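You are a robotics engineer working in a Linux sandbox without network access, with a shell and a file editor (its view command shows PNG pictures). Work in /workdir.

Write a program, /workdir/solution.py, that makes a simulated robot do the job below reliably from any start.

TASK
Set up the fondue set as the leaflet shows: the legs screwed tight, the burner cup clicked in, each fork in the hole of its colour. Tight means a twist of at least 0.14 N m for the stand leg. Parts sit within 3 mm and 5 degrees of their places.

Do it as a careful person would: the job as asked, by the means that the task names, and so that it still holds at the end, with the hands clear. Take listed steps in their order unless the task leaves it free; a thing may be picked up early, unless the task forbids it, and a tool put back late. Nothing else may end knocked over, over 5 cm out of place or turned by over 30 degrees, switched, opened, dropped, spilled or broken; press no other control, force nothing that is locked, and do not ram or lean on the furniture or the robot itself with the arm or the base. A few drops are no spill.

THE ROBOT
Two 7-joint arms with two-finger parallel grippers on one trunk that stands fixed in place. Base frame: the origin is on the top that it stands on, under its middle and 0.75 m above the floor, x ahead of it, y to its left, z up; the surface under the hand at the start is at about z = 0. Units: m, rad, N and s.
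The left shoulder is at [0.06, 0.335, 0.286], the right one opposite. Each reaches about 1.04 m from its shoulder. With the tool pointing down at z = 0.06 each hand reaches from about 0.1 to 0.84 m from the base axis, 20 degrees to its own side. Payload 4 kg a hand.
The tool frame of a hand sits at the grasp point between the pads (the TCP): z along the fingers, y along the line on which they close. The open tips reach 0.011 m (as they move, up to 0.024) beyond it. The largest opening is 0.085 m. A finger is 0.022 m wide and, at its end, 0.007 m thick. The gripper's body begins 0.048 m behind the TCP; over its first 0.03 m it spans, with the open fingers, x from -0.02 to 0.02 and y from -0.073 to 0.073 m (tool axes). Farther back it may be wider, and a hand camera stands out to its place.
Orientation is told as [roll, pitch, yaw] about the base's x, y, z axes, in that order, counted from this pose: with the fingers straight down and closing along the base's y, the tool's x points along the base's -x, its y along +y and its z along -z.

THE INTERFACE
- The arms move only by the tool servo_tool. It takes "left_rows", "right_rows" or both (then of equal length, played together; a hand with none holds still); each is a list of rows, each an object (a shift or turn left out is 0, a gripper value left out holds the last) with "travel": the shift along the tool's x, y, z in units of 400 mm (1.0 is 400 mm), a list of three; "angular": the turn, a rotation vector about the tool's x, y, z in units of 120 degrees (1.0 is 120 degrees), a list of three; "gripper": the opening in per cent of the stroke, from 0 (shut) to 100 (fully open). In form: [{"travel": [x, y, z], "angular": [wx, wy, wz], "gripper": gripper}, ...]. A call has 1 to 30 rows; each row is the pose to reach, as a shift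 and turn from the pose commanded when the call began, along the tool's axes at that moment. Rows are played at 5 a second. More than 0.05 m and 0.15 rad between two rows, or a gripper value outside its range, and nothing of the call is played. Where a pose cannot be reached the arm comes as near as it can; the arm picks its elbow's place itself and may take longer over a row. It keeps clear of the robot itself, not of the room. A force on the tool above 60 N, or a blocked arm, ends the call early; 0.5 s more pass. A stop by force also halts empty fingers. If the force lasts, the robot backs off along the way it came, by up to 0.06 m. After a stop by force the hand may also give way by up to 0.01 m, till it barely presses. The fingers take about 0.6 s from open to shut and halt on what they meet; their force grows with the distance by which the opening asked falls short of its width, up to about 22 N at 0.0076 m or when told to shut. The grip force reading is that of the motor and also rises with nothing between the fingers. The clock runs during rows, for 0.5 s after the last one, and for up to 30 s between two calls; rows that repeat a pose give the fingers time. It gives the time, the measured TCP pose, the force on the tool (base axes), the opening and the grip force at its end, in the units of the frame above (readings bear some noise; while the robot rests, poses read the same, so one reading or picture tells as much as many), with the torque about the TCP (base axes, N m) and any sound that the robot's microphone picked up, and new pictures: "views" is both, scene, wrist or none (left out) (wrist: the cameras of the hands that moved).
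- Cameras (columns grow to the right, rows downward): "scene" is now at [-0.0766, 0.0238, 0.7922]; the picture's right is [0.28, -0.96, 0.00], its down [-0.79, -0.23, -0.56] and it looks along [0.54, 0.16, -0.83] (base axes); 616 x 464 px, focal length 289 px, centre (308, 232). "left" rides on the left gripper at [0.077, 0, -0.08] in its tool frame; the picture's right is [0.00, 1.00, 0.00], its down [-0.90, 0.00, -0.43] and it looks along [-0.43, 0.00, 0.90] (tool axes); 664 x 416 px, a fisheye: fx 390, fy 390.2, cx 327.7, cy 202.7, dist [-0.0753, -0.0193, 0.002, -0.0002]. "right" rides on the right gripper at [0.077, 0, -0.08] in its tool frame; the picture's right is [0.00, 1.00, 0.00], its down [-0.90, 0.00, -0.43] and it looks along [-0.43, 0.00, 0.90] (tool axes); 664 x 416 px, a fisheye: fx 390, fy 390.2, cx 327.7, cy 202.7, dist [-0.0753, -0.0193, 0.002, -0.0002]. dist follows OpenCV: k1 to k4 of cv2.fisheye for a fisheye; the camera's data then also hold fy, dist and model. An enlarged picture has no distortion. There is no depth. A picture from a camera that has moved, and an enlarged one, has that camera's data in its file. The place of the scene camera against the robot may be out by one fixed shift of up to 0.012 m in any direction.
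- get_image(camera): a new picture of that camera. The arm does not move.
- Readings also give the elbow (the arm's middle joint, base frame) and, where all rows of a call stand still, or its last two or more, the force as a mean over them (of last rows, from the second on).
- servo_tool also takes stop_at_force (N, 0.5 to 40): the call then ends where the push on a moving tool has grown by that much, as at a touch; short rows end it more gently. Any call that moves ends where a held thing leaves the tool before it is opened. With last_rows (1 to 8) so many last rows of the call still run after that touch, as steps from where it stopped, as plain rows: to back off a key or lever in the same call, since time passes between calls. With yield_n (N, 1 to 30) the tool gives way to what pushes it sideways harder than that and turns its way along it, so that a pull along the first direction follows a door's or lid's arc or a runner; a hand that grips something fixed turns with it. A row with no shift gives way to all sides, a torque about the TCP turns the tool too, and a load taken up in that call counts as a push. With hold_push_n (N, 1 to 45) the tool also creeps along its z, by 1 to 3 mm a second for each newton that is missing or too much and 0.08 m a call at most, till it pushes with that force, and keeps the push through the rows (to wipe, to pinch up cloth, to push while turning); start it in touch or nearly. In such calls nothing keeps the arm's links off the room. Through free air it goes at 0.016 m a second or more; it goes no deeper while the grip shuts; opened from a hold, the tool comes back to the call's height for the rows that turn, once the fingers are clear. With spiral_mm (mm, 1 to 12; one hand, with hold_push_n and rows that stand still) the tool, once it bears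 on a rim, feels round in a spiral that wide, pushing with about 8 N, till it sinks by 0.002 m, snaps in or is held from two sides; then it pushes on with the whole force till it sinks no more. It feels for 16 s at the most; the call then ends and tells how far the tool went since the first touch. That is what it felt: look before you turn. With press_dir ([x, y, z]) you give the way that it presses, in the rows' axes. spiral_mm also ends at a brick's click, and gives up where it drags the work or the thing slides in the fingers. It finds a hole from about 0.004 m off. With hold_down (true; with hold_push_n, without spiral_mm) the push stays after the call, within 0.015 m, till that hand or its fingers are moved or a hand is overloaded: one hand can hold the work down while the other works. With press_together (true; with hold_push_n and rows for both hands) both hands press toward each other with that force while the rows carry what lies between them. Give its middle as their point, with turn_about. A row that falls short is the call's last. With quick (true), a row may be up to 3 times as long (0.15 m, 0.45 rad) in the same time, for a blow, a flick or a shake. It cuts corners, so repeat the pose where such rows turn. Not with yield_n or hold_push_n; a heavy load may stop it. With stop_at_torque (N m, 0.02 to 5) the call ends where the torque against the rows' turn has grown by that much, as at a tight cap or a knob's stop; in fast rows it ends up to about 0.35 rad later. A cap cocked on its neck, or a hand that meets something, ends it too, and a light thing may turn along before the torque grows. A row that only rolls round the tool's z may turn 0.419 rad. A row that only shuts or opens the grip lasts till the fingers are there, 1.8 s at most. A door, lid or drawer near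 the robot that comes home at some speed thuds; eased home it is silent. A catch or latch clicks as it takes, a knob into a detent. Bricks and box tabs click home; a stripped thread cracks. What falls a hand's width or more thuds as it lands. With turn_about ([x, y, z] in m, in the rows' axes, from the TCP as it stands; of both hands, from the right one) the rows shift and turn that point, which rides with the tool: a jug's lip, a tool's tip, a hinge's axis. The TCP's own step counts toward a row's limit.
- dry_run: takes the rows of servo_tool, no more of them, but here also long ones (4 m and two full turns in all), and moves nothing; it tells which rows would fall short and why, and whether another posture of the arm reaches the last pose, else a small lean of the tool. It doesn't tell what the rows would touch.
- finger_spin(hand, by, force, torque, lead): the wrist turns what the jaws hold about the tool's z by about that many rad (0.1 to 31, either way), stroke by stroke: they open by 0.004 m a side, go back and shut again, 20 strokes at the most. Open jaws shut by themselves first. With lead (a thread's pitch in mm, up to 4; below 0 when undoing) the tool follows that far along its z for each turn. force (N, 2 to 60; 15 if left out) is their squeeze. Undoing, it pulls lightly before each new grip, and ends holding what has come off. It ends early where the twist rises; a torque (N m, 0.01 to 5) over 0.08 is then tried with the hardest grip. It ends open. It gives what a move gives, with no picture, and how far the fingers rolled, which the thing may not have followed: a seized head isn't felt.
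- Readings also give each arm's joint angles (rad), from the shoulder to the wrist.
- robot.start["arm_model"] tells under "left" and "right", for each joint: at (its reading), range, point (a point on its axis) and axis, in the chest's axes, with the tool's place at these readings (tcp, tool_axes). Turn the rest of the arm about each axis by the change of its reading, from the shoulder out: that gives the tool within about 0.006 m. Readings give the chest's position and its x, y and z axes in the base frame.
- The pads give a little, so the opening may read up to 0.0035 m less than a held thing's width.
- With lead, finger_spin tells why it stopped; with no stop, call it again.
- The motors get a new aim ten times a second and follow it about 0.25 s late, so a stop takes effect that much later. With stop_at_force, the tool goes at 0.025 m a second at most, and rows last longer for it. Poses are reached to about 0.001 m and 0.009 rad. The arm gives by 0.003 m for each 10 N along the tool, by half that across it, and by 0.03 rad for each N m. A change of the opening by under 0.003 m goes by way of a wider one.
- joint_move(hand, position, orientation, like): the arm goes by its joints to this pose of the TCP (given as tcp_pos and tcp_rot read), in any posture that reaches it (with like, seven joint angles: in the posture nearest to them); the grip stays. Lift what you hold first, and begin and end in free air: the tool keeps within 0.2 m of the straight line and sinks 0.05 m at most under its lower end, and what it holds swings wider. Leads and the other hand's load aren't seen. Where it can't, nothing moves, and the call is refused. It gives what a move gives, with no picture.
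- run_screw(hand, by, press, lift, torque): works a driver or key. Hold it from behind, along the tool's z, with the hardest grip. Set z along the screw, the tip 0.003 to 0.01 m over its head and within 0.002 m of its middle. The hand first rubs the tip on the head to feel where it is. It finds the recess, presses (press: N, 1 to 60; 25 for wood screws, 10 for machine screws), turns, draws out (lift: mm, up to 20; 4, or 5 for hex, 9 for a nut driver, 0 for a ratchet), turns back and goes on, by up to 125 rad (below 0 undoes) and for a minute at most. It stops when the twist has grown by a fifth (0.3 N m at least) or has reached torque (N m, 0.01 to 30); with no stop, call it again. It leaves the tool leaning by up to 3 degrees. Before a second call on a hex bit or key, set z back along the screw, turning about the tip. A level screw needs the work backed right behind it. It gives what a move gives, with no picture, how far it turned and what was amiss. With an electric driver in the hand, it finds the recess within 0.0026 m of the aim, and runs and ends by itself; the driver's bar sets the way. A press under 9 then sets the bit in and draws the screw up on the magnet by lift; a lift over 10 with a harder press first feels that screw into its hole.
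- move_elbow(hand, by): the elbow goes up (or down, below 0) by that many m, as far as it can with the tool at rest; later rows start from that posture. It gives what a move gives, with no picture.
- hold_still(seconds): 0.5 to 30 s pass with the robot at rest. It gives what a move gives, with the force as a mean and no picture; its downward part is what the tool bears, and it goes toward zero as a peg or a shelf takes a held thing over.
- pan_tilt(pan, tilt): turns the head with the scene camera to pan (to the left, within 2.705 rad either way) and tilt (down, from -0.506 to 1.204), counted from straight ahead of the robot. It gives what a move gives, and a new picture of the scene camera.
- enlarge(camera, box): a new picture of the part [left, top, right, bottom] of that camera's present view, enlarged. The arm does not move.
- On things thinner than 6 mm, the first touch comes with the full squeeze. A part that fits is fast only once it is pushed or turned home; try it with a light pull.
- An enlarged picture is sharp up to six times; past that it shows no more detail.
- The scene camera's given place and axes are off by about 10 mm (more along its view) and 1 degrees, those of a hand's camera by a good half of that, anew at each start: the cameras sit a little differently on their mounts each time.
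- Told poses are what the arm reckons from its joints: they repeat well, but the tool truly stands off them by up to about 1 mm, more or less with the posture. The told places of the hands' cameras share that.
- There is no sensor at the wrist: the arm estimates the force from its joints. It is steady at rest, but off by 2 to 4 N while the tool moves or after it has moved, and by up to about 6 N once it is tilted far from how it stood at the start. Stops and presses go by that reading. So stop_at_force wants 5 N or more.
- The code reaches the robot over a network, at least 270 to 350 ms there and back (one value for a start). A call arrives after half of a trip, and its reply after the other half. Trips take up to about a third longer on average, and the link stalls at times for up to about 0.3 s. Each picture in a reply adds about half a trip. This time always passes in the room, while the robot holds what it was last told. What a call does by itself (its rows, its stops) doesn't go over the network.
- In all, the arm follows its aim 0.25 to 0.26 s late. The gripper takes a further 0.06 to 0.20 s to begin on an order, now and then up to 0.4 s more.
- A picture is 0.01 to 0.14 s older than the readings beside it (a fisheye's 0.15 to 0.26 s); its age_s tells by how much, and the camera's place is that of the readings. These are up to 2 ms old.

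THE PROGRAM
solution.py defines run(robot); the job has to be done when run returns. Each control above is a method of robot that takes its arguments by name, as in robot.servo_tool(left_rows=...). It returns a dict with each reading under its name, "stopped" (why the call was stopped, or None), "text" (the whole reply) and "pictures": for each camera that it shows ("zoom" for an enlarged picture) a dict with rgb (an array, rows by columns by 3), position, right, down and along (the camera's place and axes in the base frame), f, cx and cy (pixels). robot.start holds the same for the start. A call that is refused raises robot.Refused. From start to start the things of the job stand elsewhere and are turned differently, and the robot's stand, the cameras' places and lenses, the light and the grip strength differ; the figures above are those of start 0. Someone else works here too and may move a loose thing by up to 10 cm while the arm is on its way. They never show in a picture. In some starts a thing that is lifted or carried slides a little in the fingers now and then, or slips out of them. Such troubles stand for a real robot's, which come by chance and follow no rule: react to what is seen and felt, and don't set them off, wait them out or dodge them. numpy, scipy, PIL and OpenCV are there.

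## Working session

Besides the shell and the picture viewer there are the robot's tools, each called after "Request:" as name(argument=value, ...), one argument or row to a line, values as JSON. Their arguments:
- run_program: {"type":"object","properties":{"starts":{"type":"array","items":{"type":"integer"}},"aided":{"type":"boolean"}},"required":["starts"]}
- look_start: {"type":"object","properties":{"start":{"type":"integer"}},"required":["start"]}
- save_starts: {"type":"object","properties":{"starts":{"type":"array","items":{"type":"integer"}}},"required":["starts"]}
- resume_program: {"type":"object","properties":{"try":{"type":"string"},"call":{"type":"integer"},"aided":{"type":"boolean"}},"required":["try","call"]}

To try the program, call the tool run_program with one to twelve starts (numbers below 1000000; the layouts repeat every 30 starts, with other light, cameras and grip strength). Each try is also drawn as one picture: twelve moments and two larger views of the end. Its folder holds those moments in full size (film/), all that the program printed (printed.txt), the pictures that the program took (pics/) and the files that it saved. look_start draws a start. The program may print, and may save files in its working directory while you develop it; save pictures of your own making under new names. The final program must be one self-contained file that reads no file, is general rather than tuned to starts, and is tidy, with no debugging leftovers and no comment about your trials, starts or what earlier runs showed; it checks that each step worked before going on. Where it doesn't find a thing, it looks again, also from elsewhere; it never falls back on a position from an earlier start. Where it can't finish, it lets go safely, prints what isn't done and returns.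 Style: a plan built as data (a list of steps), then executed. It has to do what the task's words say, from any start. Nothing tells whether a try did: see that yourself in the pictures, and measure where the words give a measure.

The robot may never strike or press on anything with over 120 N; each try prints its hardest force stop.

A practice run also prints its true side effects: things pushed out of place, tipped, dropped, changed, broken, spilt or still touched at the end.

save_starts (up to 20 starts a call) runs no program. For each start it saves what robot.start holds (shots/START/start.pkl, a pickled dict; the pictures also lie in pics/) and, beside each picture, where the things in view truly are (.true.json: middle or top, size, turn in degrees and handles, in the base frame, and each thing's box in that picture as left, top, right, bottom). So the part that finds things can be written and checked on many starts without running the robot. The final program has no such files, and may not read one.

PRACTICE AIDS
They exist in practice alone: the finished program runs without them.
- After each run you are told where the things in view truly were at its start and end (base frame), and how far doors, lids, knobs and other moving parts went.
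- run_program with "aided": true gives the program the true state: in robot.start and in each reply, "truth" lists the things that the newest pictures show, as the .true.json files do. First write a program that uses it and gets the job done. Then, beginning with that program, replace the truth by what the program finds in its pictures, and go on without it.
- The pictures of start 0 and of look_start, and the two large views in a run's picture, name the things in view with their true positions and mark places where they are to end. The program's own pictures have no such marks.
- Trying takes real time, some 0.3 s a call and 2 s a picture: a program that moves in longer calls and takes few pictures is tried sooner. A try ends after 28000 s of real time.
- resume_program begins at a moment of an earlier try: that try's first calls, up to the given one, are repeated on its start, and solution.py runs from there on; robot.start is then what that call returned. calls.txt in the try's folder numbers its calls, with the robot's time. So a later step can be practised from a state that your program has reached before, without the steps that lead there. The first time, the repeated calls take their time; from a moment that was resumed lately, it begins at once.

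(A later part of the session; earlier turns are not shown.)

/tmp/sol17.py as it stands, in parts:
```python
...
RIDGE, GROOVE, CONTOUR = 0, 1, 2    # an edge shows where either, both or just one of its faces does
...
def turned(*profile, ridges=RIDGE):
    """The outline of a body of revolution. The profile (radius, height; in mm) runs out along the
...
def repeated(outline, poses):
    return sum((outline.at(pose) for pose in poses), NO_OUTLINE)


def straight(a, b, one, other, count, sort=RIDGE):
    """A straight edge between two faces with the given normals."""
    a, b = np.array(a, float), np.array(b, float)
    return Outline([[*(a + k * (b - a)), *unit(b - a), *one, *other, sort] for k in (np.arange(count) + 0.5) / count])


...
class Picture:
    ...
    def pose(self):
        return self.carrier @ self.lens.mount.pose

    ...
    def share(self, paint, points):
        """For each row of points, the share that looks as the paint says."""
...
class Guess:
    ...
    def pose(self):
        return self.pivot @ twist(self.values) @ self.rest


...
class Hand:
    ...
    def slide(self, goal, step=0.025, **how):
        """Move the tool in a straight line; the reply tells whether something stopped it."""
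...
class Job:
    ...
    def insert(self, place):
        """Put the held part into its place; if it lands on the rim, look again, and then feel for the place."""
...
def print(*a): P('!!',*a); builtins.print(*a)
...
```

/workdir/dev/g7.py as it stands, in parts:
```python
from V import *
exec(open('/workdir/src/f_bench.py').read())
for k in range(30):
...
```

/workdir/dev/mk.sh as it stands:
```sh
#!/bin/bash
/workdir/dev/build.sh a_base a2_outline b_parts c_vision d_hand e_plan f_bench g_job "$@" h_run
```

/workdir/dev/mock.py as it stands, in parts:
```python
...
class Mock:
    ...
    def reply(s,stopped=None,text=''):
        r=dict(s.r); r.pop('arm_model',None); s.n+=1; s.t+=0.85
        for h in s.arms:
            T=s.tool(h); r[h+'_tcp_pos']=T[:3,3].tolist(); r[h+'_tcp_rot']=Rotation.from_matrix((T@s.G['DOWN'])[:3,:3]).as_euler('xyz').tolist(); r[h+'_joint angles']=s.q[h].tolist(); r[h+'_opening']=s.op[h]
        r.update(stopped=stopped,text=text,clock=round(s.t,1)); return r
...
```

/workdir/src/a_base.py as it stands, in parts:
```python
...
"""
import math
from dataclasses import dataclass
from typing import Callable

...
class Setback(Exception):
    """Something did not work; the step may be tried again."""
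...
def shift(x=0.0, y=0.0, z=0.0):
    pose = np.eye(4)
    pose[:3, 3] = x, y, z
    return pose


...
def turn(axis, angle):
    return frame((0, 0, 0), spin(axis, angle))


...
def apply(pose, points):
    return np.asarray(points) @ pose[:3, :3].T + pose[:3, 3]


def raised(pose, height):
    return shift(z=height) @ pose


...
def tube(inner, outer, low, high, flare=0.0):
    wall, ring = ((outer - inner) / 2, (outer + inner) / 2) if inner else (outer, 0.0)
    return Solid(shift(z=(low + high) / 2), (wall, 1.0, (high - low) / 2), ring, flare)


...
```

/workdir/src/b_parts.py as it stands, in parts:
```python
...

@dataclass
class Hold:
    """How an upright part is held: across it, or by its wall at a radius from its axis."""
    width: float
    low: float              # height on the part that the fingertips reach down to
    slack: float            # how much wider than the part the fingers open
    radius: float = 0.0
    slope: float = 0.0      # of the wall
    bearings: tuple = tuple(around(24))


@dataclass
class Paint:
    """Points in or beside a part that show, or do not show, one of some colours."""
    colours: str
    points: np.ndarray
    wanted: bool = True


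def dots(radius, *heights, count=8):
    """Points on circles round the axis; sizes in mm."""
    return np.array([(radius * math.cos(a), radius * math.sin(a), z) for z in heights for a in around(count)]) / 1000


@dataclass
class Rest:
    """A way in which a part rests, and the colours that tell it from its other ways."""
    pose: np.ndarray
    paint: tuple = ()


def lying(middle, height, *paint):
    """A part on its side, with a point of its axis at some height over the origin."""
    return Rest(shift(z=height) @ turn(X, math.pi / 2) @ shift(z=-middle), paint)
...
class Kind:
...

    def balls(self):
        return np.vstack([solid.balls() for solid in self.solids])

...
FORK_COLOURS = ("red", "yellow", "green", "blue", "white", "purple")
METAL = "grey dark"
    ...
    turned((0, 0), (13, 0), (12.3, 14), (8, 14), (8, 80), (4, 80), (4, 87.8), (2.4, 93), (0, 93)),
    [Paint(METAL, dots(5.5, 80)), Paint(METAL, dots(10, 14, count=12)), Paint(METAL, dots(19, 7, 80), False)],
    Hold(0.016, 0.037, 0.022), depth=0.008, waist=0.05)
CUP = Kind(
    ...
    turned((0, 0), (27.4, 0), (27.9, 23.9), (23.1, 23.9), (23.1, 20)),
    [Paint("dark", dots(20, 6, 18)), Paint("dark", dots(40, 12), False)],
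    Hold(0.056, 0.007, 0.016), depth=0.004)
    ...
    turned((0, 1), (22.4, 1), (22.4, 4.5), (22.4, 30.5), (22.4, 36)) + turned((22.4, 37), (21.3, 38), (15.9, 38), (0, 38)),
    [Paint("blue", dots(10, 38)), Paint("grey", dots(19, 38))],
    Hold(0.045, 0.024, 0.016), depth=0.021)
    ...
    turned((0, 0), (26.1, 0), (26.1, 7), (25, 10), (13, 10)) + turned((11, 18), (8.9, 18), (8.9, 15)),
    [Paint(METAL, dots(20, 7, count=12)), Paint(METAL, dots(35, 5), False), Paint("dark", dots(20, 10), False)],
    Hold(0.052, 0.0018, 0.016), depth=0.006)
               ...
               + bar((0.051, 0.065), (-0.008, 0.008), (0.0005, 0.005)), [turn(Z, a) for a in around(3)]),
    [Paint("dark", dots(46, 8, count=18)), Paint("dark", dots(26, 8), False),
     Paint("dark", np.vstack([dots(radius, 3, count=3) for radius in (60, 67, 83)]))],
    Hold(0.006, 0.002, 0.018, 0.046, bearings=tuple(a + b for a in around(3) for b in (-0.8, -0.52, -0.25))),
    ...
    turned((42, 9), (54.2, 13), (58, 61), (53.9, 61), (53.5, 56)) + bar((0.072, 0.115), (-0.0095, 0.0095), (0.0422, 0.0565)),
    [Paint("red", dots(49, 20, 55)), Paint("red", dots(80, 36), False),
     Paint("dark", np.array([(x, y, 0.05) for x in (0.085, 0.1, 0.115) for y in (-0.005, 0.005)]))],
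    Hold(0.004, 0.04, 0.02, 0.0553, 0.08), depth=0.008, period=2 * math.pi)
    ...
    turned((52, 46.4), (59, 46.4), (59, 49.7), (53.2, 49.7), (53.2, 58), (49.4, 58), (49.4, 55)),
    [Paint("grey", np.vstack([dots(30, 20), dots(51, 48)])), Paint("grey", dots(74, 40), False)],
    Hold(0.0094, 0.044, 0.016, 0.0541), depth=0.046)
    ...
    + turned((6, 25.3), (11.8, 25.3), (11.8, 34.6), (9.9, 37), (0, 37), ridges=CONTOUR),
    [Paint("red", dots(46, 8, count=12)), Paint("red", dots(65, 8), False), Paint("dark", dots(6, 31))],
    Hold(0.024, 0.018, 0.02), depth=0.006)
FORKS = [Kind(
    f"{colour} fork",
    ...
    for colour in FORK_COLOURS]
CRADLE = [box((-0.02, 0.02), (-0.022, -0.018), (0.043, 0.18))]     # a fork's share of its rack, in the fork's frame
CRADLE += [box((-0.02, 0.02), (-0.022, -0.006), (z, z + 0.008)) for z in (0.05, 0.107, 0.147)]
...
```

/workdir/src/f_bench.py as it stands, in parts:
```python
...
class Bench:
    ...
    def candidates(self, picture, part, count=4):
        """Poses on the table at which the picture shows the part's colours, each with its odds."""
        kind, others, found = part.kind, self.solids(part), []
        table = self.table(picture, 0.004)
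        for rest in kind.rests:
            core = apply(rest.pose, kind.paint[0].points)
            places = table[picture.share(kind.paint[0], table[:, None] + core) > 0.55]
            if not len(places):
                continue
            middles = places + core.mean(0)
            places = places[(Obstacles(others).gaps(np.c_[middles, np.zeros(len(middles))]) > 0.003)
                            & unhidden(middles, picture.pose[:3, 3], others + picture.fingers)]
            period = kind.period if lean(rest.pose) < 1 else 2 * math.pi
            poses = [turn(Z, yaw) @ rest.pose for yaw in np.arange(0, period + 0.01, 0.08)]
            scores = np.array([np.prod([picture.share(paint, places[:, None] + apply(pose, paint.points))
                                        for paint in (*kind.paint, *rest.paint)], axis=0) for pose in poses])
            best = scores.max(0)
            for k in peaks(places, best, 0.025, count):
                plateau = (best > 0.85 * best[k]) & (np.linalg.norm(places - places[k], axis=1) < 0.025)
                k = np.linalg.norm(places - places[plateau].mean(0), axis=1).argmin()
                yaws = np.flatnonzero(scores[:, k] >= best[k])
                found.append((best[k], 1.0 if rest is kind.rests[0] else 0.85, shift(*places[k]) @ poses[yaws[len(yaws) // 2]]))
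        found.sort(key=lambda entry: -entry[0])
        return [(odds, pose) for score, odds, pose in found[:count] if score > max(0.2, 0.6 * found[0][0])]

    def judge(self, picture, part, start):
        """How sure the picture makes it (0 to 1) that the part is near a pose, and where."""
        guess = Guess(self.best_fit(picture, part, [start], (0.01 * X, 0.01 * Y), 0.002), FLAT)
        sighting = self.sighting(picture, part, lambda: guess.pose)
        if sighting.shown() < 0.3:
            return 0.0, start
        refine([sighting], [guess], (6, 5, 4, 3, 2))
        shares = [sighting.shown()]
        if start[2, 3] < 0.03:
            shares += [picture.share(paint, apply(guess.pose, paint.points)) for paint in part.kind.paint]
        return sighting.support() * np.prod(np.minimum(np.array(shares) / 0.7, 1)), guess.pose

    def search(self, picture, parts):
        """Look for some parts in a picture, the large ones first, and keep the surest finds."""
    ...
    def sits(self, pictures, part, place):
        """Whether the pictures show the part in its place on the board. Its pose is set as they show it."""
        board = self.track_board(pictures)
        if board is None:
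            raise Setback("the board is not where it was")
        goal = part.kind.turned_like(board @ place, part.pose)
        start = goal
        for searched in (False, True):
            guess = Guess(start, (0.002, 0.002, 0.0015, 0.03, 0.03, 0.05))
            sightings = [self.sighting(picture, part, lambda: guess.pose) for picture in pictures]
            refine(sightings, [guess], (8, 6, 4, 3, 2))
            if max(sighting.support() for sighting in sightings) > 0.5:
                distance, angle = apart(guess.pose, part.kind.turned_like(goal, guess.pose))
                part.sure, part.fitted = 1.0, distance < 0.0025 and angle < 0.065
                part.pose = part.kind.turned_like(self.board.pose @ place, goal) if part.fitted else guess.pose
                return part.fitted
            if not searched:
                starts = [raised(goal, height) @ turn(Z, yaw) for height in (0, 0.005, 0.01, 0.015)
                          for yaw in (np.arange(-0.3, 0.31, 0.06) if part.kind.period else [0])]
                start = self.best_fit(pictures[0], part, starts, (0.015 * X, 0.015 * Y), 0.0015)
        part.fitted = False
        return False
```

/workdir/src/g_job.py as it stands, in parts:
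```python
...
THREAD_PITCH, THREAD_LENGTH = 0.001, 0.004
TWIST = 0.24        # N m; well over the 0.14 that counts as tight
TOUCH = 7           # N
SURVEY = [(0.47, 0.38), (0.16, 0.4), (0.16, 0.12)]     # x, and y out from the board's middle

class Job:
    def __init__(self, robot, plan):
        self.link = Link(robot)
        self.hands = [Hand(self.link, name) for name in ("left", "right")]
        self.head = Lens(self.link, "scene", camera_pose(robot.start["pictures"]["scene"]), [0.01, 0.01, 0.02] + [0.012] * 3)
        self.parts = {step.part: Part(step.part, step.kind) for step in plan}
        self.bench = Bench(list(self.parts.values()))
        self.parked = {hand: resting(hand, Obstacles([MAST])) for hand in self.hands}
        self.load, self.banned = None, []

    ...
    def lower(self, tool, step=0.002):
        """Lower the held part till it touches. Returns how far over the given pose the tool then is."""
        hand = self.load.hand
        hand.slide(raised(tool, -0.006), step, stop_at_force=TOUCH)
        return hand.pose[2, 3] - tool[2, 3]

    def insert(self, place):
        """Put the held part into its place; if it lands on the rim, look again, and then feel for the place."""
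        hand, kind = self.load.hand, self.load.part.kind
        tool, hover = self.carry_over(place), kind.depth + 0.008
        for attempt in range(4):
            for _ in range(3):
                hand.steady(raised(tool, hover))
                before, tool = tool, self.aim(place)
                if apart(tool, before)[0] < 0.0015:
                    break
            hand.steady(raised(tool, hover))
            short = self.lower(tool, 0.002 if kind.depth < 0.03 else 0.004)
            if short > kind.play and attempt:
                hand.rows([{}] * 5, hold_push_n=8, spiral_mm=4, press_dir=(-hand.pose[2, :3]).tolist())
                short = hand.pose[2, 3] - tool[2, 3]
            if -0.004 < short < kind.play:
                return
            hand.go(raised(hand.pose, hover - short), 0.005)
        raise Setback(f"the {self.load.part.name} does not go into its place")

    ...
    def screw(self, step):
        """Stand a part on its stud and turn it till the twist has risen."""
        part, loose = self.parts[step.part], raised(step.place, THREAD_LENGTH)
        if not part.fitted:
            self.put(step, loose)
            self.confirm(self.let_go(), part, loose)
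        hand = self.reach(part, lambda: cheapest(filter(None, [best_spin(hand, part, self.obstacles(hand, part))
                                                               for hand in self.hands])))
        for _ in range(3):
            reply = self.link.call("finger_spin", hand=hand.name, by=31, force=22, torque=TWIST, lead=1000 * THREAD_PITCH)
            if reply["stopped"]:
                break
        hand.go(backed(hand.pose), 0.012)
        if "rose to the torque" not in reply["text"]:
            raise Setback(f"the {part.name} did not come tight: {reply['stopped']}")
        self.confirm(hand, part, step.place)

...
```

View /workdir/runs/017_start3/film.png

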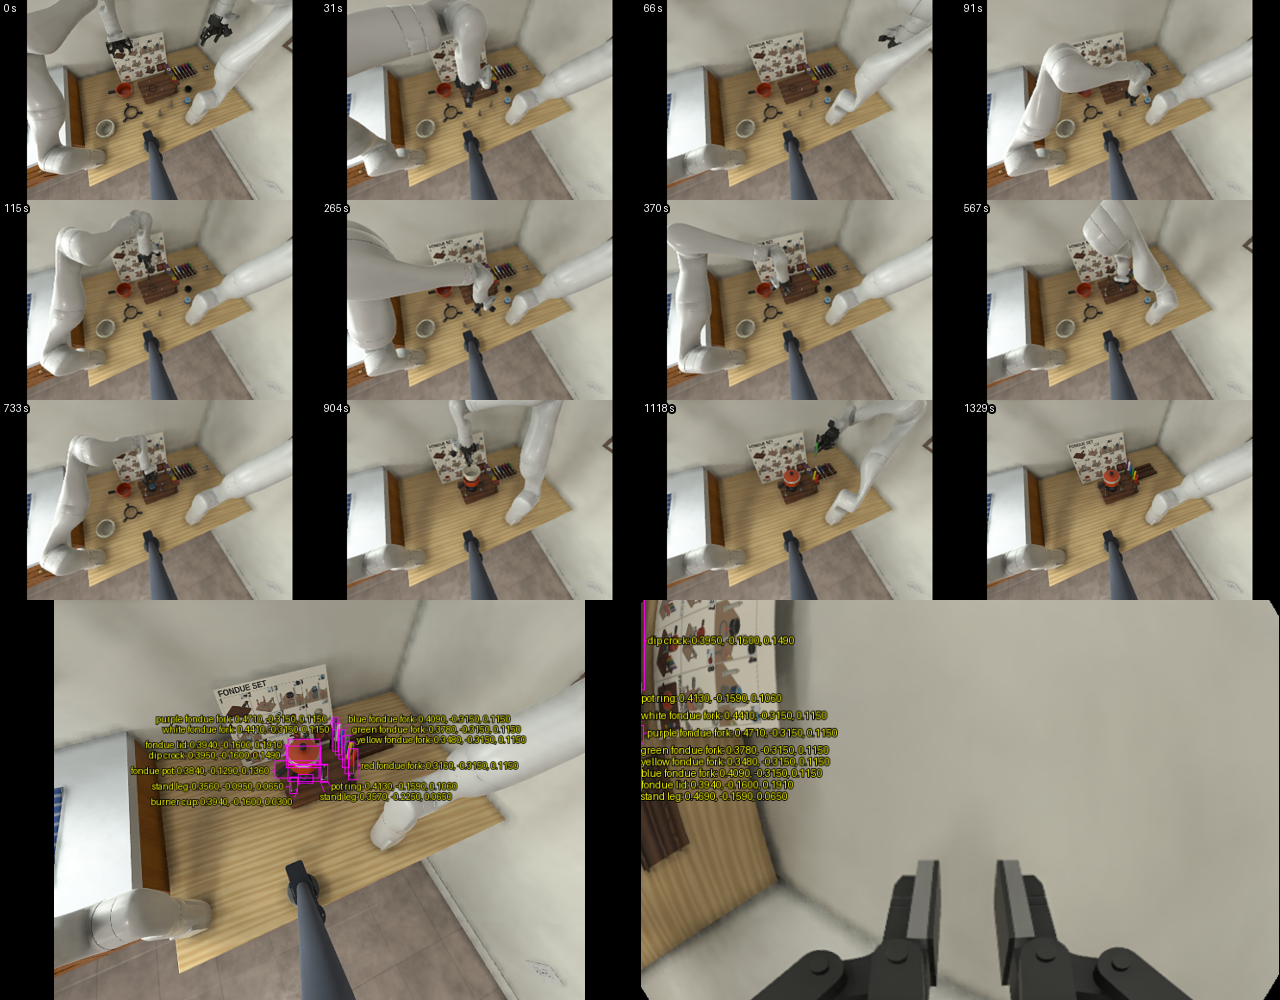

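```bash
cd /workdir; grep -n "" runs/017_start6/out.txt | cut -c1-200 | sed -n '/put the lid on/,/put the red/p;/put the purple/,$p'; echo; grep -E "lower|finger_spin|MOVED|False|None" runs/017_start6/out.txt | cut -c1-160
```

```text
147:== put the lid on #354 t 923.9 cpu 33
148:   choose_carry #354 right cost 1.7 tilt 0.00 at [ 438.3 -615.4    0.0] cpu 1.2 
149:   review #357 0.99 err [ 0.5 -0.5 -1.0] lean 0.0/0  0.99/80 0.87/94
150:   pinpoint #359 True [-0.2 -0.2  0.0  0.0  0.0  0.0] err [ 0.4 -0.6 -1.0] lean 0.0/0 0.78/69
151: # 367 servo_tool 946.0 stopped in row 8 (right hand): the held thing left the tool
152:!! put the lid on: the right hand fell short by 0.036 m: stopped in row 8 (right hand): the held thing left the tool; the commanded pose is now the measured one
153:   search #370 found ['lid'] 1.00/80
154:   choose_carry #370 right cost 1.5 tilt 0.00 at [ 438.7 -616.2    0.0] cpu 1.2 
155:   review #373 0.97 err [ 0.6 -0.1 -1.0] lean 0.0/0  0.97/80 0.80/101
156:   pinpoint #375 True [-0.1  0.0  0.0  0.0  0.0 -0.0] err [ 0.6 -0.1 -1.0] lean 0.0/0 1.00/70
157:   in_hand #386 [ 0.0  0.1  0.2 -0.0  0.1  0.0] err [0.2 0.4 0.1] lean 0.4/0 0.91/69 0.94/69
158:   track_board #386 [-1.0 -0.1 -0.2 -0.0 -0.0  0.1] 0.67/226
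159:   in_hand #391 [-0.0 -0.0  0.1  0.0 -0.1  0.0] err [ 0.3  0.1 -0.5] lean 0.3/0 0.83/69 0.91/69
160:   track_board #391 [ 0.6 -0.2 -0.2 -0.0 -0.0 -0.0] 0.79/185
161: # 395 servo_tool 985.1 stopped in row 10 (right hand): force
162:   lower #395 short 0.4 F [-1.8 -1.4  1.2] 
163:   track_board #399 [-0.3 -0.2 -0.2 -0.0 -0.0 -0.0] 0.71/217
164:   sits #399 True [ 0.3  0.1  0.2 -0.1  0.1 -0.0] err [ 0.3 -0.2 -1.0] lean 0.1/0 0.94/80 0.99/80
165:== put the red fork into its hole #399 t 988.8 cpu 37
231:== put the purple fork into its hole #563 t 1291.8 cpu 56
232:   choose_carry #563 right cost 3.1 tilt 0.38 at [ 317.6 -439.8   22.0] cpu 1.8 
233:   review #568 0.56 err [-7.6 -0.7 -0.0] lean 90.0/90 [purple fork MOVED [-7.6 -0.3  0.0]] 0.64/96
234:   pinpoint #570 True [ 1.1  0.4  0.4 -0.1 -0.4  0.0] err [-7.2 -0.3  0.6] lean 89.9/90 0.77/94
235:   in_hand #582 [-0.2 -0.3 -0.2  0.3 -0.0 -0.1] err [ 0.4 -0.1 -8.2] lean 0.2/0 0.60/94 0.59/94
236:   track_board #582 [ 0.1  0.5 -0.1  0.0 -0.0 -0.1] 0.62/120
237:   in_hand #587 [ 0.2 -0.5  1.1 -0.5 -0.1  0.0] err [ 0.5 -0.2 -7.3] lean 0.8/0 0.59/87 0.51/87
238:   track_board #587 [-0.0  0.2  0.0  0.1 -0.0  0.0] 0.75/123
239:   lower #591 short -6.0 F [ 1.3 -2.3  2.8] 
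240:   in_hand #597 [ 0.7  0.6  1.3  0.2 -0.2  0.1] err [ 0.1 -0.8 -5.2] lean 0.4/1 0.60/87 0.63/87
241:   track_board #597 [-0.2  0.2  0.1  0.0  0.0 -0.0] 0.72/126
242:   lower #601 short -6.2 F [ 1.7 -2.2  3.9] 
243:   in_hand #607 [-0.2 -0.3 -0.4 -0.1  0.1 -0.0] err [-0.0 -0.5 -6.5] lean 0.4/1 0.57/87 0.61/87
244:   track_board #607 [ 0.2 -0.1  0.1  0.0 -0.0  0.0] 0.74/129
245:   lower #611 short -5.8 F [ 1.8 -4.2  4.0] 
246:   in_hand #617 [-0.1  0.4  0.0  0.1  0.0 -0.0] err [ 0.1 -0.1 -5.8] lean 0.1/1 0.55/87 0.60/87
247:   track_board #617 [-0.0 -0.2  0.0  0.0 -0.0  0.0] 0.72/124
248:   lower #621 short -5.9 F [ 1.2 -4.9  4.1] 
249:!! put the purple fork into its hole: the purple fork does not go into its place
250: # 630 servo_tool 1430.1 stopped in row 18 (right hand): force
251:   lower #630 short 9.7 F [-0.1 -1.6  0.3] 
252:   choose_carry #632 right cost 2.4 tilt 0.38 at [445.0 329.7   6.0] cpu 0.7 
253:   search #635 found ['purple fork'] 0.81/95 0.81/95
254:   review #635 0.69 err [ 0.1  0.1 -0.0] lean 90.0/90 [purple fork MOVED [-6.5  0.7  0.0]] 0.61/95
255:   pinpoint #637 True [ 0.8  0.9  0.1  0.0 -0.5  0.0] err [ 0.0 -0.0  0.8] lean 90.0/90 0.89/96
256:   in_hand #651 [ 0.3  1.7 -0.1  0.8 -0.1  0.1] err [-0.0 -1.2 -1.0] lean 0.7/1 0.58/93 0.67/93
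257:   track_board #651 [-0.4 -0.5 -0.0  0.0  0.0  0.0] 0.76/122
258:   in_hand #656 [ 0.6  0.5  0.6 -0.0 -0.2  0.2] err [ 0.2 -1.8 -0.6] lean 0.2/1 0.67/85 0.79/85
259:   track_board #656 [ 0.3  0.5  0.1  0.1 -0.0 -0.0] 0.76/131
260: # 660 servo_tool 1473.3 stopped in row 4 (right hand): force
261:   lower #660 short 100.2 F [ 1.0 -1.7  3.6] 
262:   in_hand #666 [-0.1  0.3  0.6  0.0 -0.0 -0.1] err [ 0.0 -1.3  0.1] lean 0.2/1 0.75/85 0.78/85
263:   track_board #666 [-0.5 -0.2  0.2  0.1 -0.0  0.2] 0.80/127
264: # 670 servo_tool 1488.8 stopped in row 29 (right hand): force
265:   lower #670 short -0.9 F [ 1.0 -1.0  4.0] 
266:   track_board #674 [ 1.0 -0.1 -0.1  0.1  0.0 -0.2] 0.75/240
267:   sits #674 True [-0.9  0.3 -0.5 -0.1  0.0  0.2] err [ 0.2 -0.3 -0.3] lean 0.0/0 0.86/77 0.90/77
268:== look the set over and clear the hands away #674 t 1492.4 cpu 61
269:!! The fondue set is set up.

   calibrate #18 False [395.4 -59.8  -1.3] 0.37/124 0.33/394 0.27/398 0.78/399
   lower #55 short 0.3 F [-0.8 -1.4 -1.1] 
 # 70 finger_spin 196.3 fingers rolled: 16.406 | strokes: 6
 # 71 finger_spin 256.9 fingers rolled: 8.762 | strokes: 6 | stopped: the twist at the wrist rose to the torque asked for
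   lower #99 short 0.3 F [-0.3 -2.8 -0.8] 
 # 114 finger_spin 374.7 fingers rolled: 15.01 | strokes: 6
 # 115 finger_spin 445.1 fingers rolled: 9.652 | strokes: 7 | stopped: the twist at the wrist rose to the torque asked for
   lower #143 short 0.0 F [-1.4 -1.6 -0.2] 
 # 158 finger_spin 576.0 fingers rolled: 17.453 | strokes: 7
 # 159 finger_spin 629.3 fingers rolled: 7.749 | strokes: 5 | stopped: the twist at the wrist rose to the torque asked for
   pinpoint #168 False [0.0 0.0 0.0 0.0 0.0 0.0] err [18.1 48.1  0.0] lean 0.0/0 0.02/83
   review #172 0.93 err [0.4 0.7 0.0] lean 0.0/0 [burner cup MOVED [-17.6 -47.4   0.0]] 0.13/83 0.90/87
   lower #199 short -0.4 F [-1.1 -2.7 -0.7] 
   lower #231 short 0.7 F [ 0.0 -1.4 -1.7] 
   lower #260 short -0.1 F [-1.9 -2.2  0.4] 
   lower #292 short 0.7 F [-0.3 -0.7 -2.2] 
   lower #321 short 0.3 F [-2.3  0.2 -1.5] 
   lower #350 short 0.7 F [-0.9 -0.9 -1.8] 
   lower #395 short 0.4 F [-1.8 -1.4  1.2] 
   review #402 0.00 None [red fork MOVED None] 0.67/91 0.62/85 0.67/99 0.69/84
   lower #430 short -1.6 F [-0.4 -0.4  4.6] 
   sits #434 False [-1.8  0.4 -1.7 -0.0  0.1  0.4] err [-0.9  0.9 -1.4] lean 0.1/0 0.74/73 0.95/73
   lower #464 short -2.7 F [-0.1 -2.4  5.7] 
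   lower #495 short -1.4 F [ 1.8 -2.1  3.6] 
   lower #527 short -1.6 F [ 0.1 -0.9  5.4] 
   lower #559 short 0.0 F [-0.6 -1.3  3.8] 
   review #568 0.56 err [-7.6 -0.7 -0.0] lean 90.0/90 [purple fork MOVED [-7.6 -0.3  0.0]] 0.64/96
   lower #591 short -6.0 F [ 1.3 -2.3  2.8] 
   lower #601 short -6.2 F [ 1.7 -2.2  3.9] 
   lower #611 short -5.8 F [ 1.8 -4.2  4.0] 
   lower #621 short -5.9 F [ 1.2 -4.9  4.1] 
   lower #630 short 9.7 F [-0.1 -1.6  0.3] 
   review #635 0.69 err [ 0.1  0.1 -0.0] lean 90.0/90 [purple fork MOVED [-6.5  0.7  0.0]] 0.61/95
   lower #660 short 100.2 F [ 1.0 -1.7  3.6] 
   lower #670 short -0.9 F [ 1.0 -1.0  4.0] 
```

```bash
cd /workdir; cut -c1-220 runs/017_start9/out.txt | sed -n '14,50p'; python3 - <<'E'
import pickle
def load(p):
    f=open(p,'rb'); L=[]
    while True:
        try: L.append(pickle.load(f))
        except EOFError: return L
for s in (3,6,9):
  for r in load(f'runs/017_start{s}/calls.pk')[1:]:
    if r[1]=='finger_spin': h=r[2]['hand']; print(s,r[0],r[3]['clock'],r[3][h+'_tcp_pos'],r[3][h+'_opening'],r[3][h+'_ft_torque'],r[3]['fingers rolled'],r[3]['strokes'],r[3]['stopped'])
  print(s,sorted({round(r[3][h+'_grasp_force']) for r in load(f'runs/017_start{s}/calls.pk')[1:] for h in('left','right') if isinstance(r[3],dict) and h+'_grasp_force' in r[3]}))
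E
```

```text
== screw the first leg on #23 t 63.1 cpu 7
   choose_carry #23 right cost 1.1 tilt 0.00 at [247.4  30.8   0.0] cpu 3.9 
   review #26 0.85 err [ 0.2  0.2 -0.5] lean 0.0/0  0.89/110 0.87/111
   pinpoint #28 True [0.1 0.2 0.0 0.0 0.0 0.0] err [ 0.3  0.4 -0.5] lean 0.0/0 0.90/110
   in_hand #39 [ 0.2  0.3 -0.1  0.5 -0.2 -0.0] err [ 0.8 -0.3 -0.3] lean 0.3/0 0.87/95 0.87/101
   track_board #39 [ 0.1 -0.2 -0.1 -0.1  0.0 -0.0] 0.95/278
   in_hand #44 [-0.1 -0.5  0.0 -0.3  0.1 -0.0] err [ 0.4 -0.1 -1.1] lean 0.4/1 0.84/102 0.92/108
   track_board #44 [-0.3  0.4 -0.5 -0.0  0.0 -0.0] 0.98/133
 # 48 servo_tool 105.8 stopped in row 11 (right hand): force
   lower #48 short 0.6 F [ 2.1 -0.6  0.3] 
   track_board #52 [ 0.2  0.0  0.1 -0.0  0.0 -0.0] 0.98/193
   sits #52 True [ 0.1 -0.1  1.0  0.1 -0.0 -0.1] err [ 0.6 -0.1  0.5] lean 0.0/0 0.90/110 0.85/110
   track_board #55 [-0.5  0.0  0.3 -0.0  0.0  0.1] 1.00/188
   pinpoint #57 True [0.4 0.0 0.0 0.0 0.0 0.1] err [ 0.4  0.1 -0.5] lean 0.0/0 0.85/110
 # 63 finger_spin 195.7 fingers rolled: 17.104 | strokes: 6
 # 64 finger_spin 247.4 fingers rolled: 7.592 | strokes: 5 | stopped: it turns too hard, or the strokes slip, at about 0.19 N m
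!! screw the first leg on: the first leg did not come tight: it turns too hard, or the strokes slip, at about 0.19 N m
   track_board #68 [ 0.3  0.5 -0.1 -0.0  0.0  0.2] 0.98/194
   pinpoint #70 True [-0.2 -1.1  0.0  0.0  0.0  0.0] err [ 0.4 -1.3  3.5] lean 0.0/0 0.48/110
 # 76 finger_spin 338.2 fingers rolled: 13.963 | strokes: 5
 # 77 finger_spin 383.0 fingers rolled: 5.585 | strokes: 4 | stopped: it turns too hard, or the strokes slip, at about 0.18 N m
!! screw the first leg on: the first leg did not come tight: it turns too hard, or the strokes slip, at about 0.18 N m
   track_board #81 [-0.3 -0.1  0.2  0.0 -0.0 -0.0] 0.85/384
   track_board #84 [-0.0  0.1  0.1  0.0 -0.0  0.1] 0.95/167
   pinpoint #86 True [ 0.5 -0.1  0.0  0.0  0.0  0.0] err [ 1.6 -1.3  3.5] lean 0.0/0 0.63/111
 # 92 finger_spin 475.0 fingers rolled: 12.741 | strokes: 7
 # 93 finger_spin 515.9 fingers rolled: 3.997 | strokes: 4 | stopped: it turns too hard, or the strokes slip, at about 0.18 N m
!! screw the first leg on: the first leg did not come tight: it turns too hard, or the strokes slip, at about 0.18 N m
   track_board #97 [-0.4 -1.2  0.0 -0.0 -0.0 -0.0] 0.77/385
   track_board #100 [ 0.4  0.9 -0.2 -0.0  0.0 -0.1] 0.84/232
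   pinpoint #102 True [ 0.7  0.5  0.0  0.0  0.0 -0.0] err [ 2.4 -1.3  3.5] lean 0.0/0 0.40/110
 # 108 finger_spin 615.9 fingers rolled: 15.01 | strokes: 6
 # 109 finger_spin 683.3 fingers rolled: 8.325 | strokes: 5 | stopped: it turns too hard, or the strokes slip, at about 0.18 N m
!! screw the first leg on: the first leg did not come tight: it turns too hard, or the strokes slip, at about 0.18 N m
   track_board #113 [ 2.0  0.7  0.2 -0.0 -0.0 -0.4] 0.85/377
   track_board #116 [ 0.2  0.4  0.4 -0.0  0.1  0.1] 0.96/163
   pinpoint #118 False [0.0 0.0 0.0 0.0 0.0 0.0] err [ 1.5 -0.7  3.5] lean 0.0/0 0.32/110
3 68 187.3 [0.4693, -0.16, 0.0815] 0.0248 [-0.09, -0.1, 0.01] 15.01 6 None
3 69 251.1 [0.4696, -0.16, 0.0811] 0.0248 [-0.16, 0.03, 0.01] 10.001 6 the twist at the wrist rose to the torque asked for
3 112 369.9 [0.3566, -0.0949, 0.0815] 0.0248 [0.05, 0.02, 0.04] 15.01 6 None
3 113 435.1 [0.3556, -0.0955, 0.0808] 0.0248 [0.1, 0.14, 0.0] 9.809 6 the twist at the wrist rose to the torque asked for
3 159 566.5 [0.3557, -0.2248, 0.0826] 0.0248 [0.13, -0.19, -0.05] 17.802 6 None
3 160 624.3 [0.357, -0.2262, 0.0811] 0.0248 [0.19, -0.14, -0.09] 7.4 6 the twist at the wrist rose to the torque asked for
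3 [0, 31, 32, 33, 34]
6 70 196.3 [0.4704, -0.0598, 0.0827] 0.0248 [0.26, -0.17, 0.23] 16.406 6 None
6 71 256.9 [0.4708, -0.059, 0.0821] 0.0248 [0.23, -0.03, 0.32] 8.762 6 the twist at the wrist rose to the torque asked for
6 114 374.7 [0.3578, 0.0047, 0.0814] 0.0248 [0.24, -0.26, 0.04] 15.01 6 None
6 115 445.1 [0.3578, 0.0049, 0.0796] 0.0248 [0.36, -0.01, 0.11] 9.652 7 the twist at the wrist rose to the torque asked for
6 158 576.0 [0.3574, -0.1253, 0.0795] 0.0248 [0.41, -0.09, 0.14] 17.453 7 None
6 159 629.3 [0.3602, -0.1243, 0.079] 0.0248 [0.15, -0.26, 0.04] 7.749 5 the twist at the wrist rose to the torque asked for
6 [0, 27, 31, 32, 33, 34, 35]
9 63 195.7 [0.469, 0.0407, 0.08] 0.0252 [0.19, 0.13, 0.04] 17.104 6 None
9 64 247.4 [0.4693, 0.043, 0.0788] 0.0252 [0.08, 0.15, -0.05] 7.592 5 it turns too hard, or the strokes slip, at about 0.19 N m
9 76 338.2 [0.4714, 0.0415, 0.0838] 0.0252 [0.21, 0.14, -0.04] 13.963 5 None
9 77 383.0 [0.4705, 0.0421, 0.0838] 0.0252 [0.1, 0.17, -0.05] 5.585 4 it turns too hard, or the strokes slip, at about 0.18 N m
9 92 475.0 [0.4663, 0.0447, 0.085] 0.0252 [0.11, -0.39, -0.04] 12.741 7 None
9 93 515.9 [0.4709, 0.042, 0.0868] 0.0252 [-0.14, -0.17, -0.02] 3.997 4 it turns too hard, or the strokes slip, at about 0.18 N m
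9 108 615.9 [0.4765, 0.0455, 0.0834] 0.0252 [0.1, -0.02, -0.1] 15.01 6 None
9 109 683.3 [0.473, 0.0424, 0.0836] 0.0452 [0.25, -0.14, -0.13] 8.325 5 it turns too hard, or the strokes slip, at about 0.18 N m
9 124 737.4 [0.4724, 0.0401, 0.0837] 0.0252 [-0.11, -0.22, -0.27] 2.391 4 it turns too hard, or the strokes slip, at about 0.20 N m
9 138 826.8 [0.4709, 0.0407, 0.0855] 0.0252 [0.02, -0.54, -0.27] 15.359 6 None
9 139 893.1 [0.4719, 0.0409, 0.0867] 0.0252 [-0.08, -0.42, 0.0] 12.566 5 None
9 140 932.8 [0.4718, 0.0403, 0.0874] 0.0252 [0.15, -0.28, 0.0] 3.264 4 it turns too hard, or the strokes slip, at about 0.21 N m
9 [0, 21, 22]
```

```bash
cd /workdir; cat > dev/R.py <<'E'
import pickle
def load(p):
    f=open(p+'/calls.pk','rb'); L=[]
    while True:
        try: L.append(pickle.load(f))
        except (EOFError,pickle.UnpicklingError): return L
E
python3 - <<'E'
import sys,os,glob; sys.path.insert(0,'dev'); from R import load
L=load('runs/017_start3'); 
print([t for t in L[-3][3].get('truth',[]) if 'leg' in t['name'] or 'base' in t['name']][:2] , [r[1] for r in L[-4:]])
print([r[3]['text'] for r in L[1:] if r[1]=='finger_spin'][1][-600:])
fs=sorted(glob.glob('runs/017_start3/pics/*.png')); print(len(fs)); t0=os.path.getmtime(fs[0]); print([(os.path.basename(f)[:3],int(os.path.getmtime(f)-t0)) for f in fs[::10]])
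E
ls runs/017_start3; head -5 runs/017_start3/calls.txt; du -sh runs; df -h /workdir | tail -1
```

```text
[{'name': 'stand leg', 'centre': [0.357, -0.225, 0.065], 'size': [0.026, 0.026, 0.093], 'yaw': 43.0, 'tilt': 0, 'foot_top_z': [0.018, 0.111]}, {'name': 'stand leg', 'centre': [0.356, -0.095, 0.065], 'size': [0.026, 0.026, 0.093], 'yaw': 112.0, 'tilt': 0, 'foot_top_z': [0.018, 0.111]}] ['enlarge', 'enlarge', 'joint_move', 'joint_move']
[0.3138, 0.082, 0.5121]
right_tcp_pos: [0.5003, -0.3301, 0.6796]
right_tcp_rot: [0.998, 0.003, -1.573]
right_wrist_force: [-0.6, 0.6, 0.1]
right_mean force: [-0.62, 0.56, 0.16]
right_ft_torque: [0.12, -0.09, -0.17]
right_opening: 0.0853
right_grasp_force: 0.1
right_joint angles: [0.014, -0.229, 0.014, 1.297, 0.0, 1.075, 1.571]
right_elbow: [-0.0351, -0.3368, 0.6962]
chest position: [0.0001, 0.0001, 0.2859]
chest axes: [[1.0, 0.0, 0.0], [0.0, 1.0, 0.0], [0.0, 0.0, 1.0]]
head pan, tilt: [-0.393, 1.101]
fingers rolled: 10.001
strokes: 6
stopped: the twist at the wrist rose to the torque asked for
155
[('000', 0), ('030', 0), ('076', 0), ('122', 0), ('164', 0), ('209', 0), ('247', 0), ('292', 0), ('330', 0), ('364', 0), ('408', 0), ('445', 0), ('487', 0), ('528', 0), ('576', 0), ('610', 0)]
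calls.pk
calls.txt
film
film.png
out.txt
pics
printed.txt
solution.py
1 1.8 s servo_tool
2 5.6 s joint_move
3 8.5 s joint_move
4 8.9 s enlarge
5 15.3 s joint_move
926M	runs
/dev/vda        252G  2.5G   79G   4% /
```

```bash
cd /workdir; python3 - <<'E'
import re
p='src/b_parts.py'; s=open(p).read()
a=s.index("@dataclass\nclass Rest:"); b=s.index("    def balls(self):")
s=s[:a]+'''@dataclass
class Rest:
    """A way in which a part rests, and its colours then. The first of them lie over the origin."""
    pose: np.ndarray
    paint: tuple


def upright(*paint):
    return Rest(np.eye(4), paint)


def lying(middle, height, slope, *paint):
    """A part on its side, with a point of its axis at some height over the origin."""
    return Rest(shift(z=height) @ turn(X, math.pi / 2 + slope) @ shift(z=-middle), paint)


@dataclass(eq=False)
class Kind:
    """The shape of a part, in a frame with z along its axis and the origin at its lower end."""
    name: str
    solids: list
    outline: Outline
    rests: list = None                   # the usual one first
    hold: Hold = None
    depth: float = 0.0                   # how far it goes into or over what takes it
    play: float = 0.003                  # from how far over its place it may be let go
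    period: float = 0.0                  # the turn after which it looks the same; 0 if it is round
    waist: float = None                  # where along its axis it is held when it lies

    def rest_like(self, pose):
        return min(self.rests, key=lambda rest: abs(rest.pose[2, 2] - pose[2, 2]) + 10 * abs(rest.pose[2, 3] - pose[2, 3]))

'''+s[b:]
s=s.replace('''    [Paint(METAL, dots(5.5, 80)), Paint(METAL, dots(10, 14, count=12)), Paint(METAL, dots(19, 7, 80), False)],
''','''    [upright(Paint(METAL, dots(5.5, 80)), Paint(METAL, dots(10, 14, count=12)), Paint(METAL, dots(19, 7, 80), False)),
     lying(0.045, 0.0102, 0.0625, Paint(METAL, dots(3, 39, 45, 51, count=2)),
           Paint(METAL, np.vstack([dots(3, 22, 30, 62, 74, count=2), dots(6, 7, count=2)])),
           Paint(METAL, np.vstack([dots(17, 28, 50, 72, count=2), dots(0, -9, 102, count=1)]), False))],
''')
for old in ['[Paint("dark", dots(20, 6, 18)), Paint("dark", dots(40, 12), False)],','[Paint("blue", dots(10, 38)), Paint("grey", dots(19, 38))],',
 '[Paint(METAL, dots(20, 7, count=12)), Paint(METAL, dots(35, 5), False), Paint("dark", dots(20, 10), False)],',
 '''[Paint("dark", dots(46, 8, count=18)), Paint("dark", dots(26, 8), False),
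     Paint("dark", np.vstack([dots(radius, 3, count=3) for radius in (60, 67, 83)]))],''',
 '''[Paint("red", dots(49, 20, 55)), Paint("red", dots(80, 36), False),
     Paint("dark", np.array([(x, y, 0.05) for x in (0.085, 0.1, 0.115) for y in (-0.005, 0.005)]))],''',
 '[Paint("grey", np.vstack([dots(30, 20), dots(51, 48)])), Paint("grey", dots(74, 40), False)],',
 '[Paint("red", dots(46, 8, count=12)), Paint("red", dots(65, 8), False), Paint("dark", dots(6, 31))],']:
    assert old in s,old
    s=s.replace(old,'[upright('+old[1:-2].replace('\n     ','\n             ')+')],')
a=s.index("FORKS = [Kind("); b=s.index("CRADLE = [")
s=s[:a]+'''

def fork(colour):
    paint = [Paint(colour.replace("white", "grey"), points)
             for points in (dots(2, 136, 142, count=2), dots(3, 108, 122, 156, 170, count=2))]
    paint += [Paint(METAL, dots(0, 12, 40, 60, 86, 95, count=1)), Paint("grey", dots(7, 30, 70, count=2), False)]
    beside = dots(13, 70, 95, 120, 135, count=2)
    return Kind(
        f"{colour} fork",
        [tube(0, 0.0037, 0, 0.022), tube(0, 0.0017, 0, 0.09), tube(0, 0.0042, 0.09, 0.101), tube(0, 0.006, 0.101, 0.175)],
        turned((1.8, 24), (1.8, 82), (4.2, 89.5), (4.2, 101), (6.5, 101), (6.5, 173.6), (5, 176.4), (0, 177), ridges=CONTOUR)
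        + repeated(straight((0.0034, 0, 0.006), (0.0036, 0, 0.023), X, X + Y, 5), [np.eye(4), turn(Z, math.pi)]),
        [lying(0.139, 0.022, 0, *paint, Paint("wood", beside, False)), lying(0.139, 0.0065, 0, *paint, Paint("wood", beside))],
        Hold(0.013, 0.125, 0.006), depth=0.101, play=0.02, waist=0.13)


FORKS = [fork(colour) for colour in FORK_COLOURS]
'''+s[b:]
open(p,'w').write(s)

p='src/f_bench.py'; s=open(p).read()
s=s.replace("core = apply(rest.pose, kind.paint[0].points)","core = apply(rest.pose, rest.paint[0].points)").replace("picture.share(kind.paint[0], table","picture.share(rest.paint[0], table")
s=s.replace("for paint in (*kind.paint, *rest.paint)]","for paint in rest.paint]")
s=s.replace("for paint in part.kind.paint]","for paint in part.kind.rest_like(start).paint]")
s=s.replace("part.sure, part.fitted = 1.0, distance < 0.0025 and angle < 0.065","part.sure, part.fitted = 1.0, distance < 0.003 and angle < 0.065")
open(p,'w').write(s)

p='src/g_job.py'; s=open(p).read()
s=s.replace("hand.slide(raised(tool, -0.006), step","hand.slide(raised(tool, -0.01), step")
s=s.replace("if -0.004 < short < kind.play:","if short < kind.play:")
s=s.replace('''        if "rose to the torque" not in reply["text"]:
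            raise Setback(f"the {part.name} did not come tight: {reply['stopped']}")
''','''        if twist_reached(reply["stopped"]) < TIGHT:
            raise Setback(f"the {part.name} did not come tight: {reply['stopped']}")
''')
s=s.replace('''TWIST = 0.24        # N m; well over the 0.14 that counts as tight
''','''TIGHT = 0.16        # N m; what the task asks for, and a margin
TWIST = 0.24        # N m; what the fingers try for
''')
s=s.replace('''class Job:
''','''def twist_reached(reason):
    """The twist that a reason for ending a spin tells of."""
    if "rose to the torque" in str(reason):
        return TWIST
    slipped = re.search(r"at about ([\\d.]+) N m", str(reason))
    return float(slipped[1]) if slipped else 0.0


class Job:
''')
open(p,'w').write(s)
p='src/a_base.py'; s=open(p).read(); s=s.replace("import math\n","import math\nimport re\n"); open(p,'w').write(s)
E
grep -n "\.paint" src/*.py; dev/mk.sh logger; cd dev; cat h6.py; cat V.py | head -60
```

```text
src/f_bench.py:112:            core = apply(rest.pose, rest.paint[0].points)
src/f_bench.py:113:            places = table[picture.share(rest.paint[0], table[:, None] + core) > 0.55]
src/f_bench.py:122:                                        for paint in rest.paint], axis=0) for pose in poses])
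src/f_bench.py:141:            shares += [picture.share(paint, apply(guess.pose, paint.points)) for paint in part.kind.rest_like(start).paint]
from S import *
cv2.setNumThreads(1)
for s in map(int,sys.argv[1:]):
    b,pics,parts,T=survey(s,('survey','board'))
    t0=time.process_time(); b.parts=[Part(k.name,k) for k in [LEG,LEG,LEG,CUP,TIN,DAMPER,RING,POT,CROCK,LID,*FORKS]]; n=[]; wrong=[]
    for i,pic in enumerate(pics):
        b.search(pic); n.append(sum(p.pose is not None for p in b.parts))
        for p in b.parts:
            if p.pose is not None:
                e=min(np.linalg.norm(q.pose[:3,3]-p.pose[:3,3]) for q in parts if q.kind is p.kind)
                if e>.008: wrong.append((i,p.name,round(e,3),round(p.sure,2)))
    E=[min(np.linalg.norm(q.pose[:3,3]-p.pose[:3,3]) for q in parts if q.kind is p.kind) for p in b.parts if p.pose is not None]
    print(s,n,'cpu %.1f'%(time.process_time()-t0),'maxerr %.1f'%(max(E)*1e3),'minsure %.2f'%min(p.sure for p in b.parts),'missing',[p.name for p in b.parts if p.pose is None],wrong)
    for q in parts:
        if not any(p.pose is not None and p.kind is q.kind and np.linalg.norm(q.pose[:3,3]-p.pose[:3,3])<.01 for p in b.parts): print('    unfound',q.name,q.pose[:3,3])
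import sys,pickle,time,json,glob; sys.path.insert(0,'/workdir/dev')
from sheet import sheet
for f in ('a_base','a2_outline','b_parts','c_vision'): exec(open(f'/workdir/src/{f}.py').read())
np.set_printoptions(precision=2,suppress=True,linewidth=200)
def rpose(r,h): return frame(r[h+'_tcp_pos'],Rotation.from_euler('xyz',r[h+'_tcp_rot']).as_matrix())@DOWN
def lenses(start):
    class R: pass
    R.start=start; R.robot=R
    return {h:Lens(R,h,rpose(start,h) if h!='scene' else camera_pose(start['pictures']['scene']),[.005]*3+[.01]*3) for h in ('left','right','scene')}
def shot(s): return pickle.load(open(f'/workdir/shots/{s}/start.pkl','rb'))
def draw(sightings,scale=1):
    im=cv2.resize(sightings[0].picture.rgb,None,fx=scale,fy=scale,interpolation=cv2.INTER_AREA if scale<1 else cv2.INTER_CUBIC)
    for s in sightings:
        s.measure(3); ok=(np.abs(s.misses())<1)&(s.strengths>3)
        for u,o in zip((s.pixels()+0.5)*scale-0.5,ok): cv2.circle(im,(int(u[0]*8),int(u[1]*8)),9,(0,255,0) if o else (255,0,255),-1,cv2.LINE_AA,3)
    return im
def old(run): return pickle.load(open(f'/workdir/runs/{run}/log.pkl','rb'))
def oldpic(e,LN,told=False):
    p=e['pic']; r=e['read']
    h=min(('left','right'),key=lambda h:np.linalg.norm(np.array(r[h+'_tcp_pos'])-p['position']))
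    if np.linalg.norm(np.array(r[h+'_tcp_pos'])-p['position'])>0.15: return Picture(p,LN['scene'],camera_pose(p))
    pic=Picture(p,LN[h],camera_pose(p)@inverse(LN[h].mount.pivot@LN[h].mount.rest) if told else rpose(r,h),r[h+'_opening']); pic.hand=h; return pic
```

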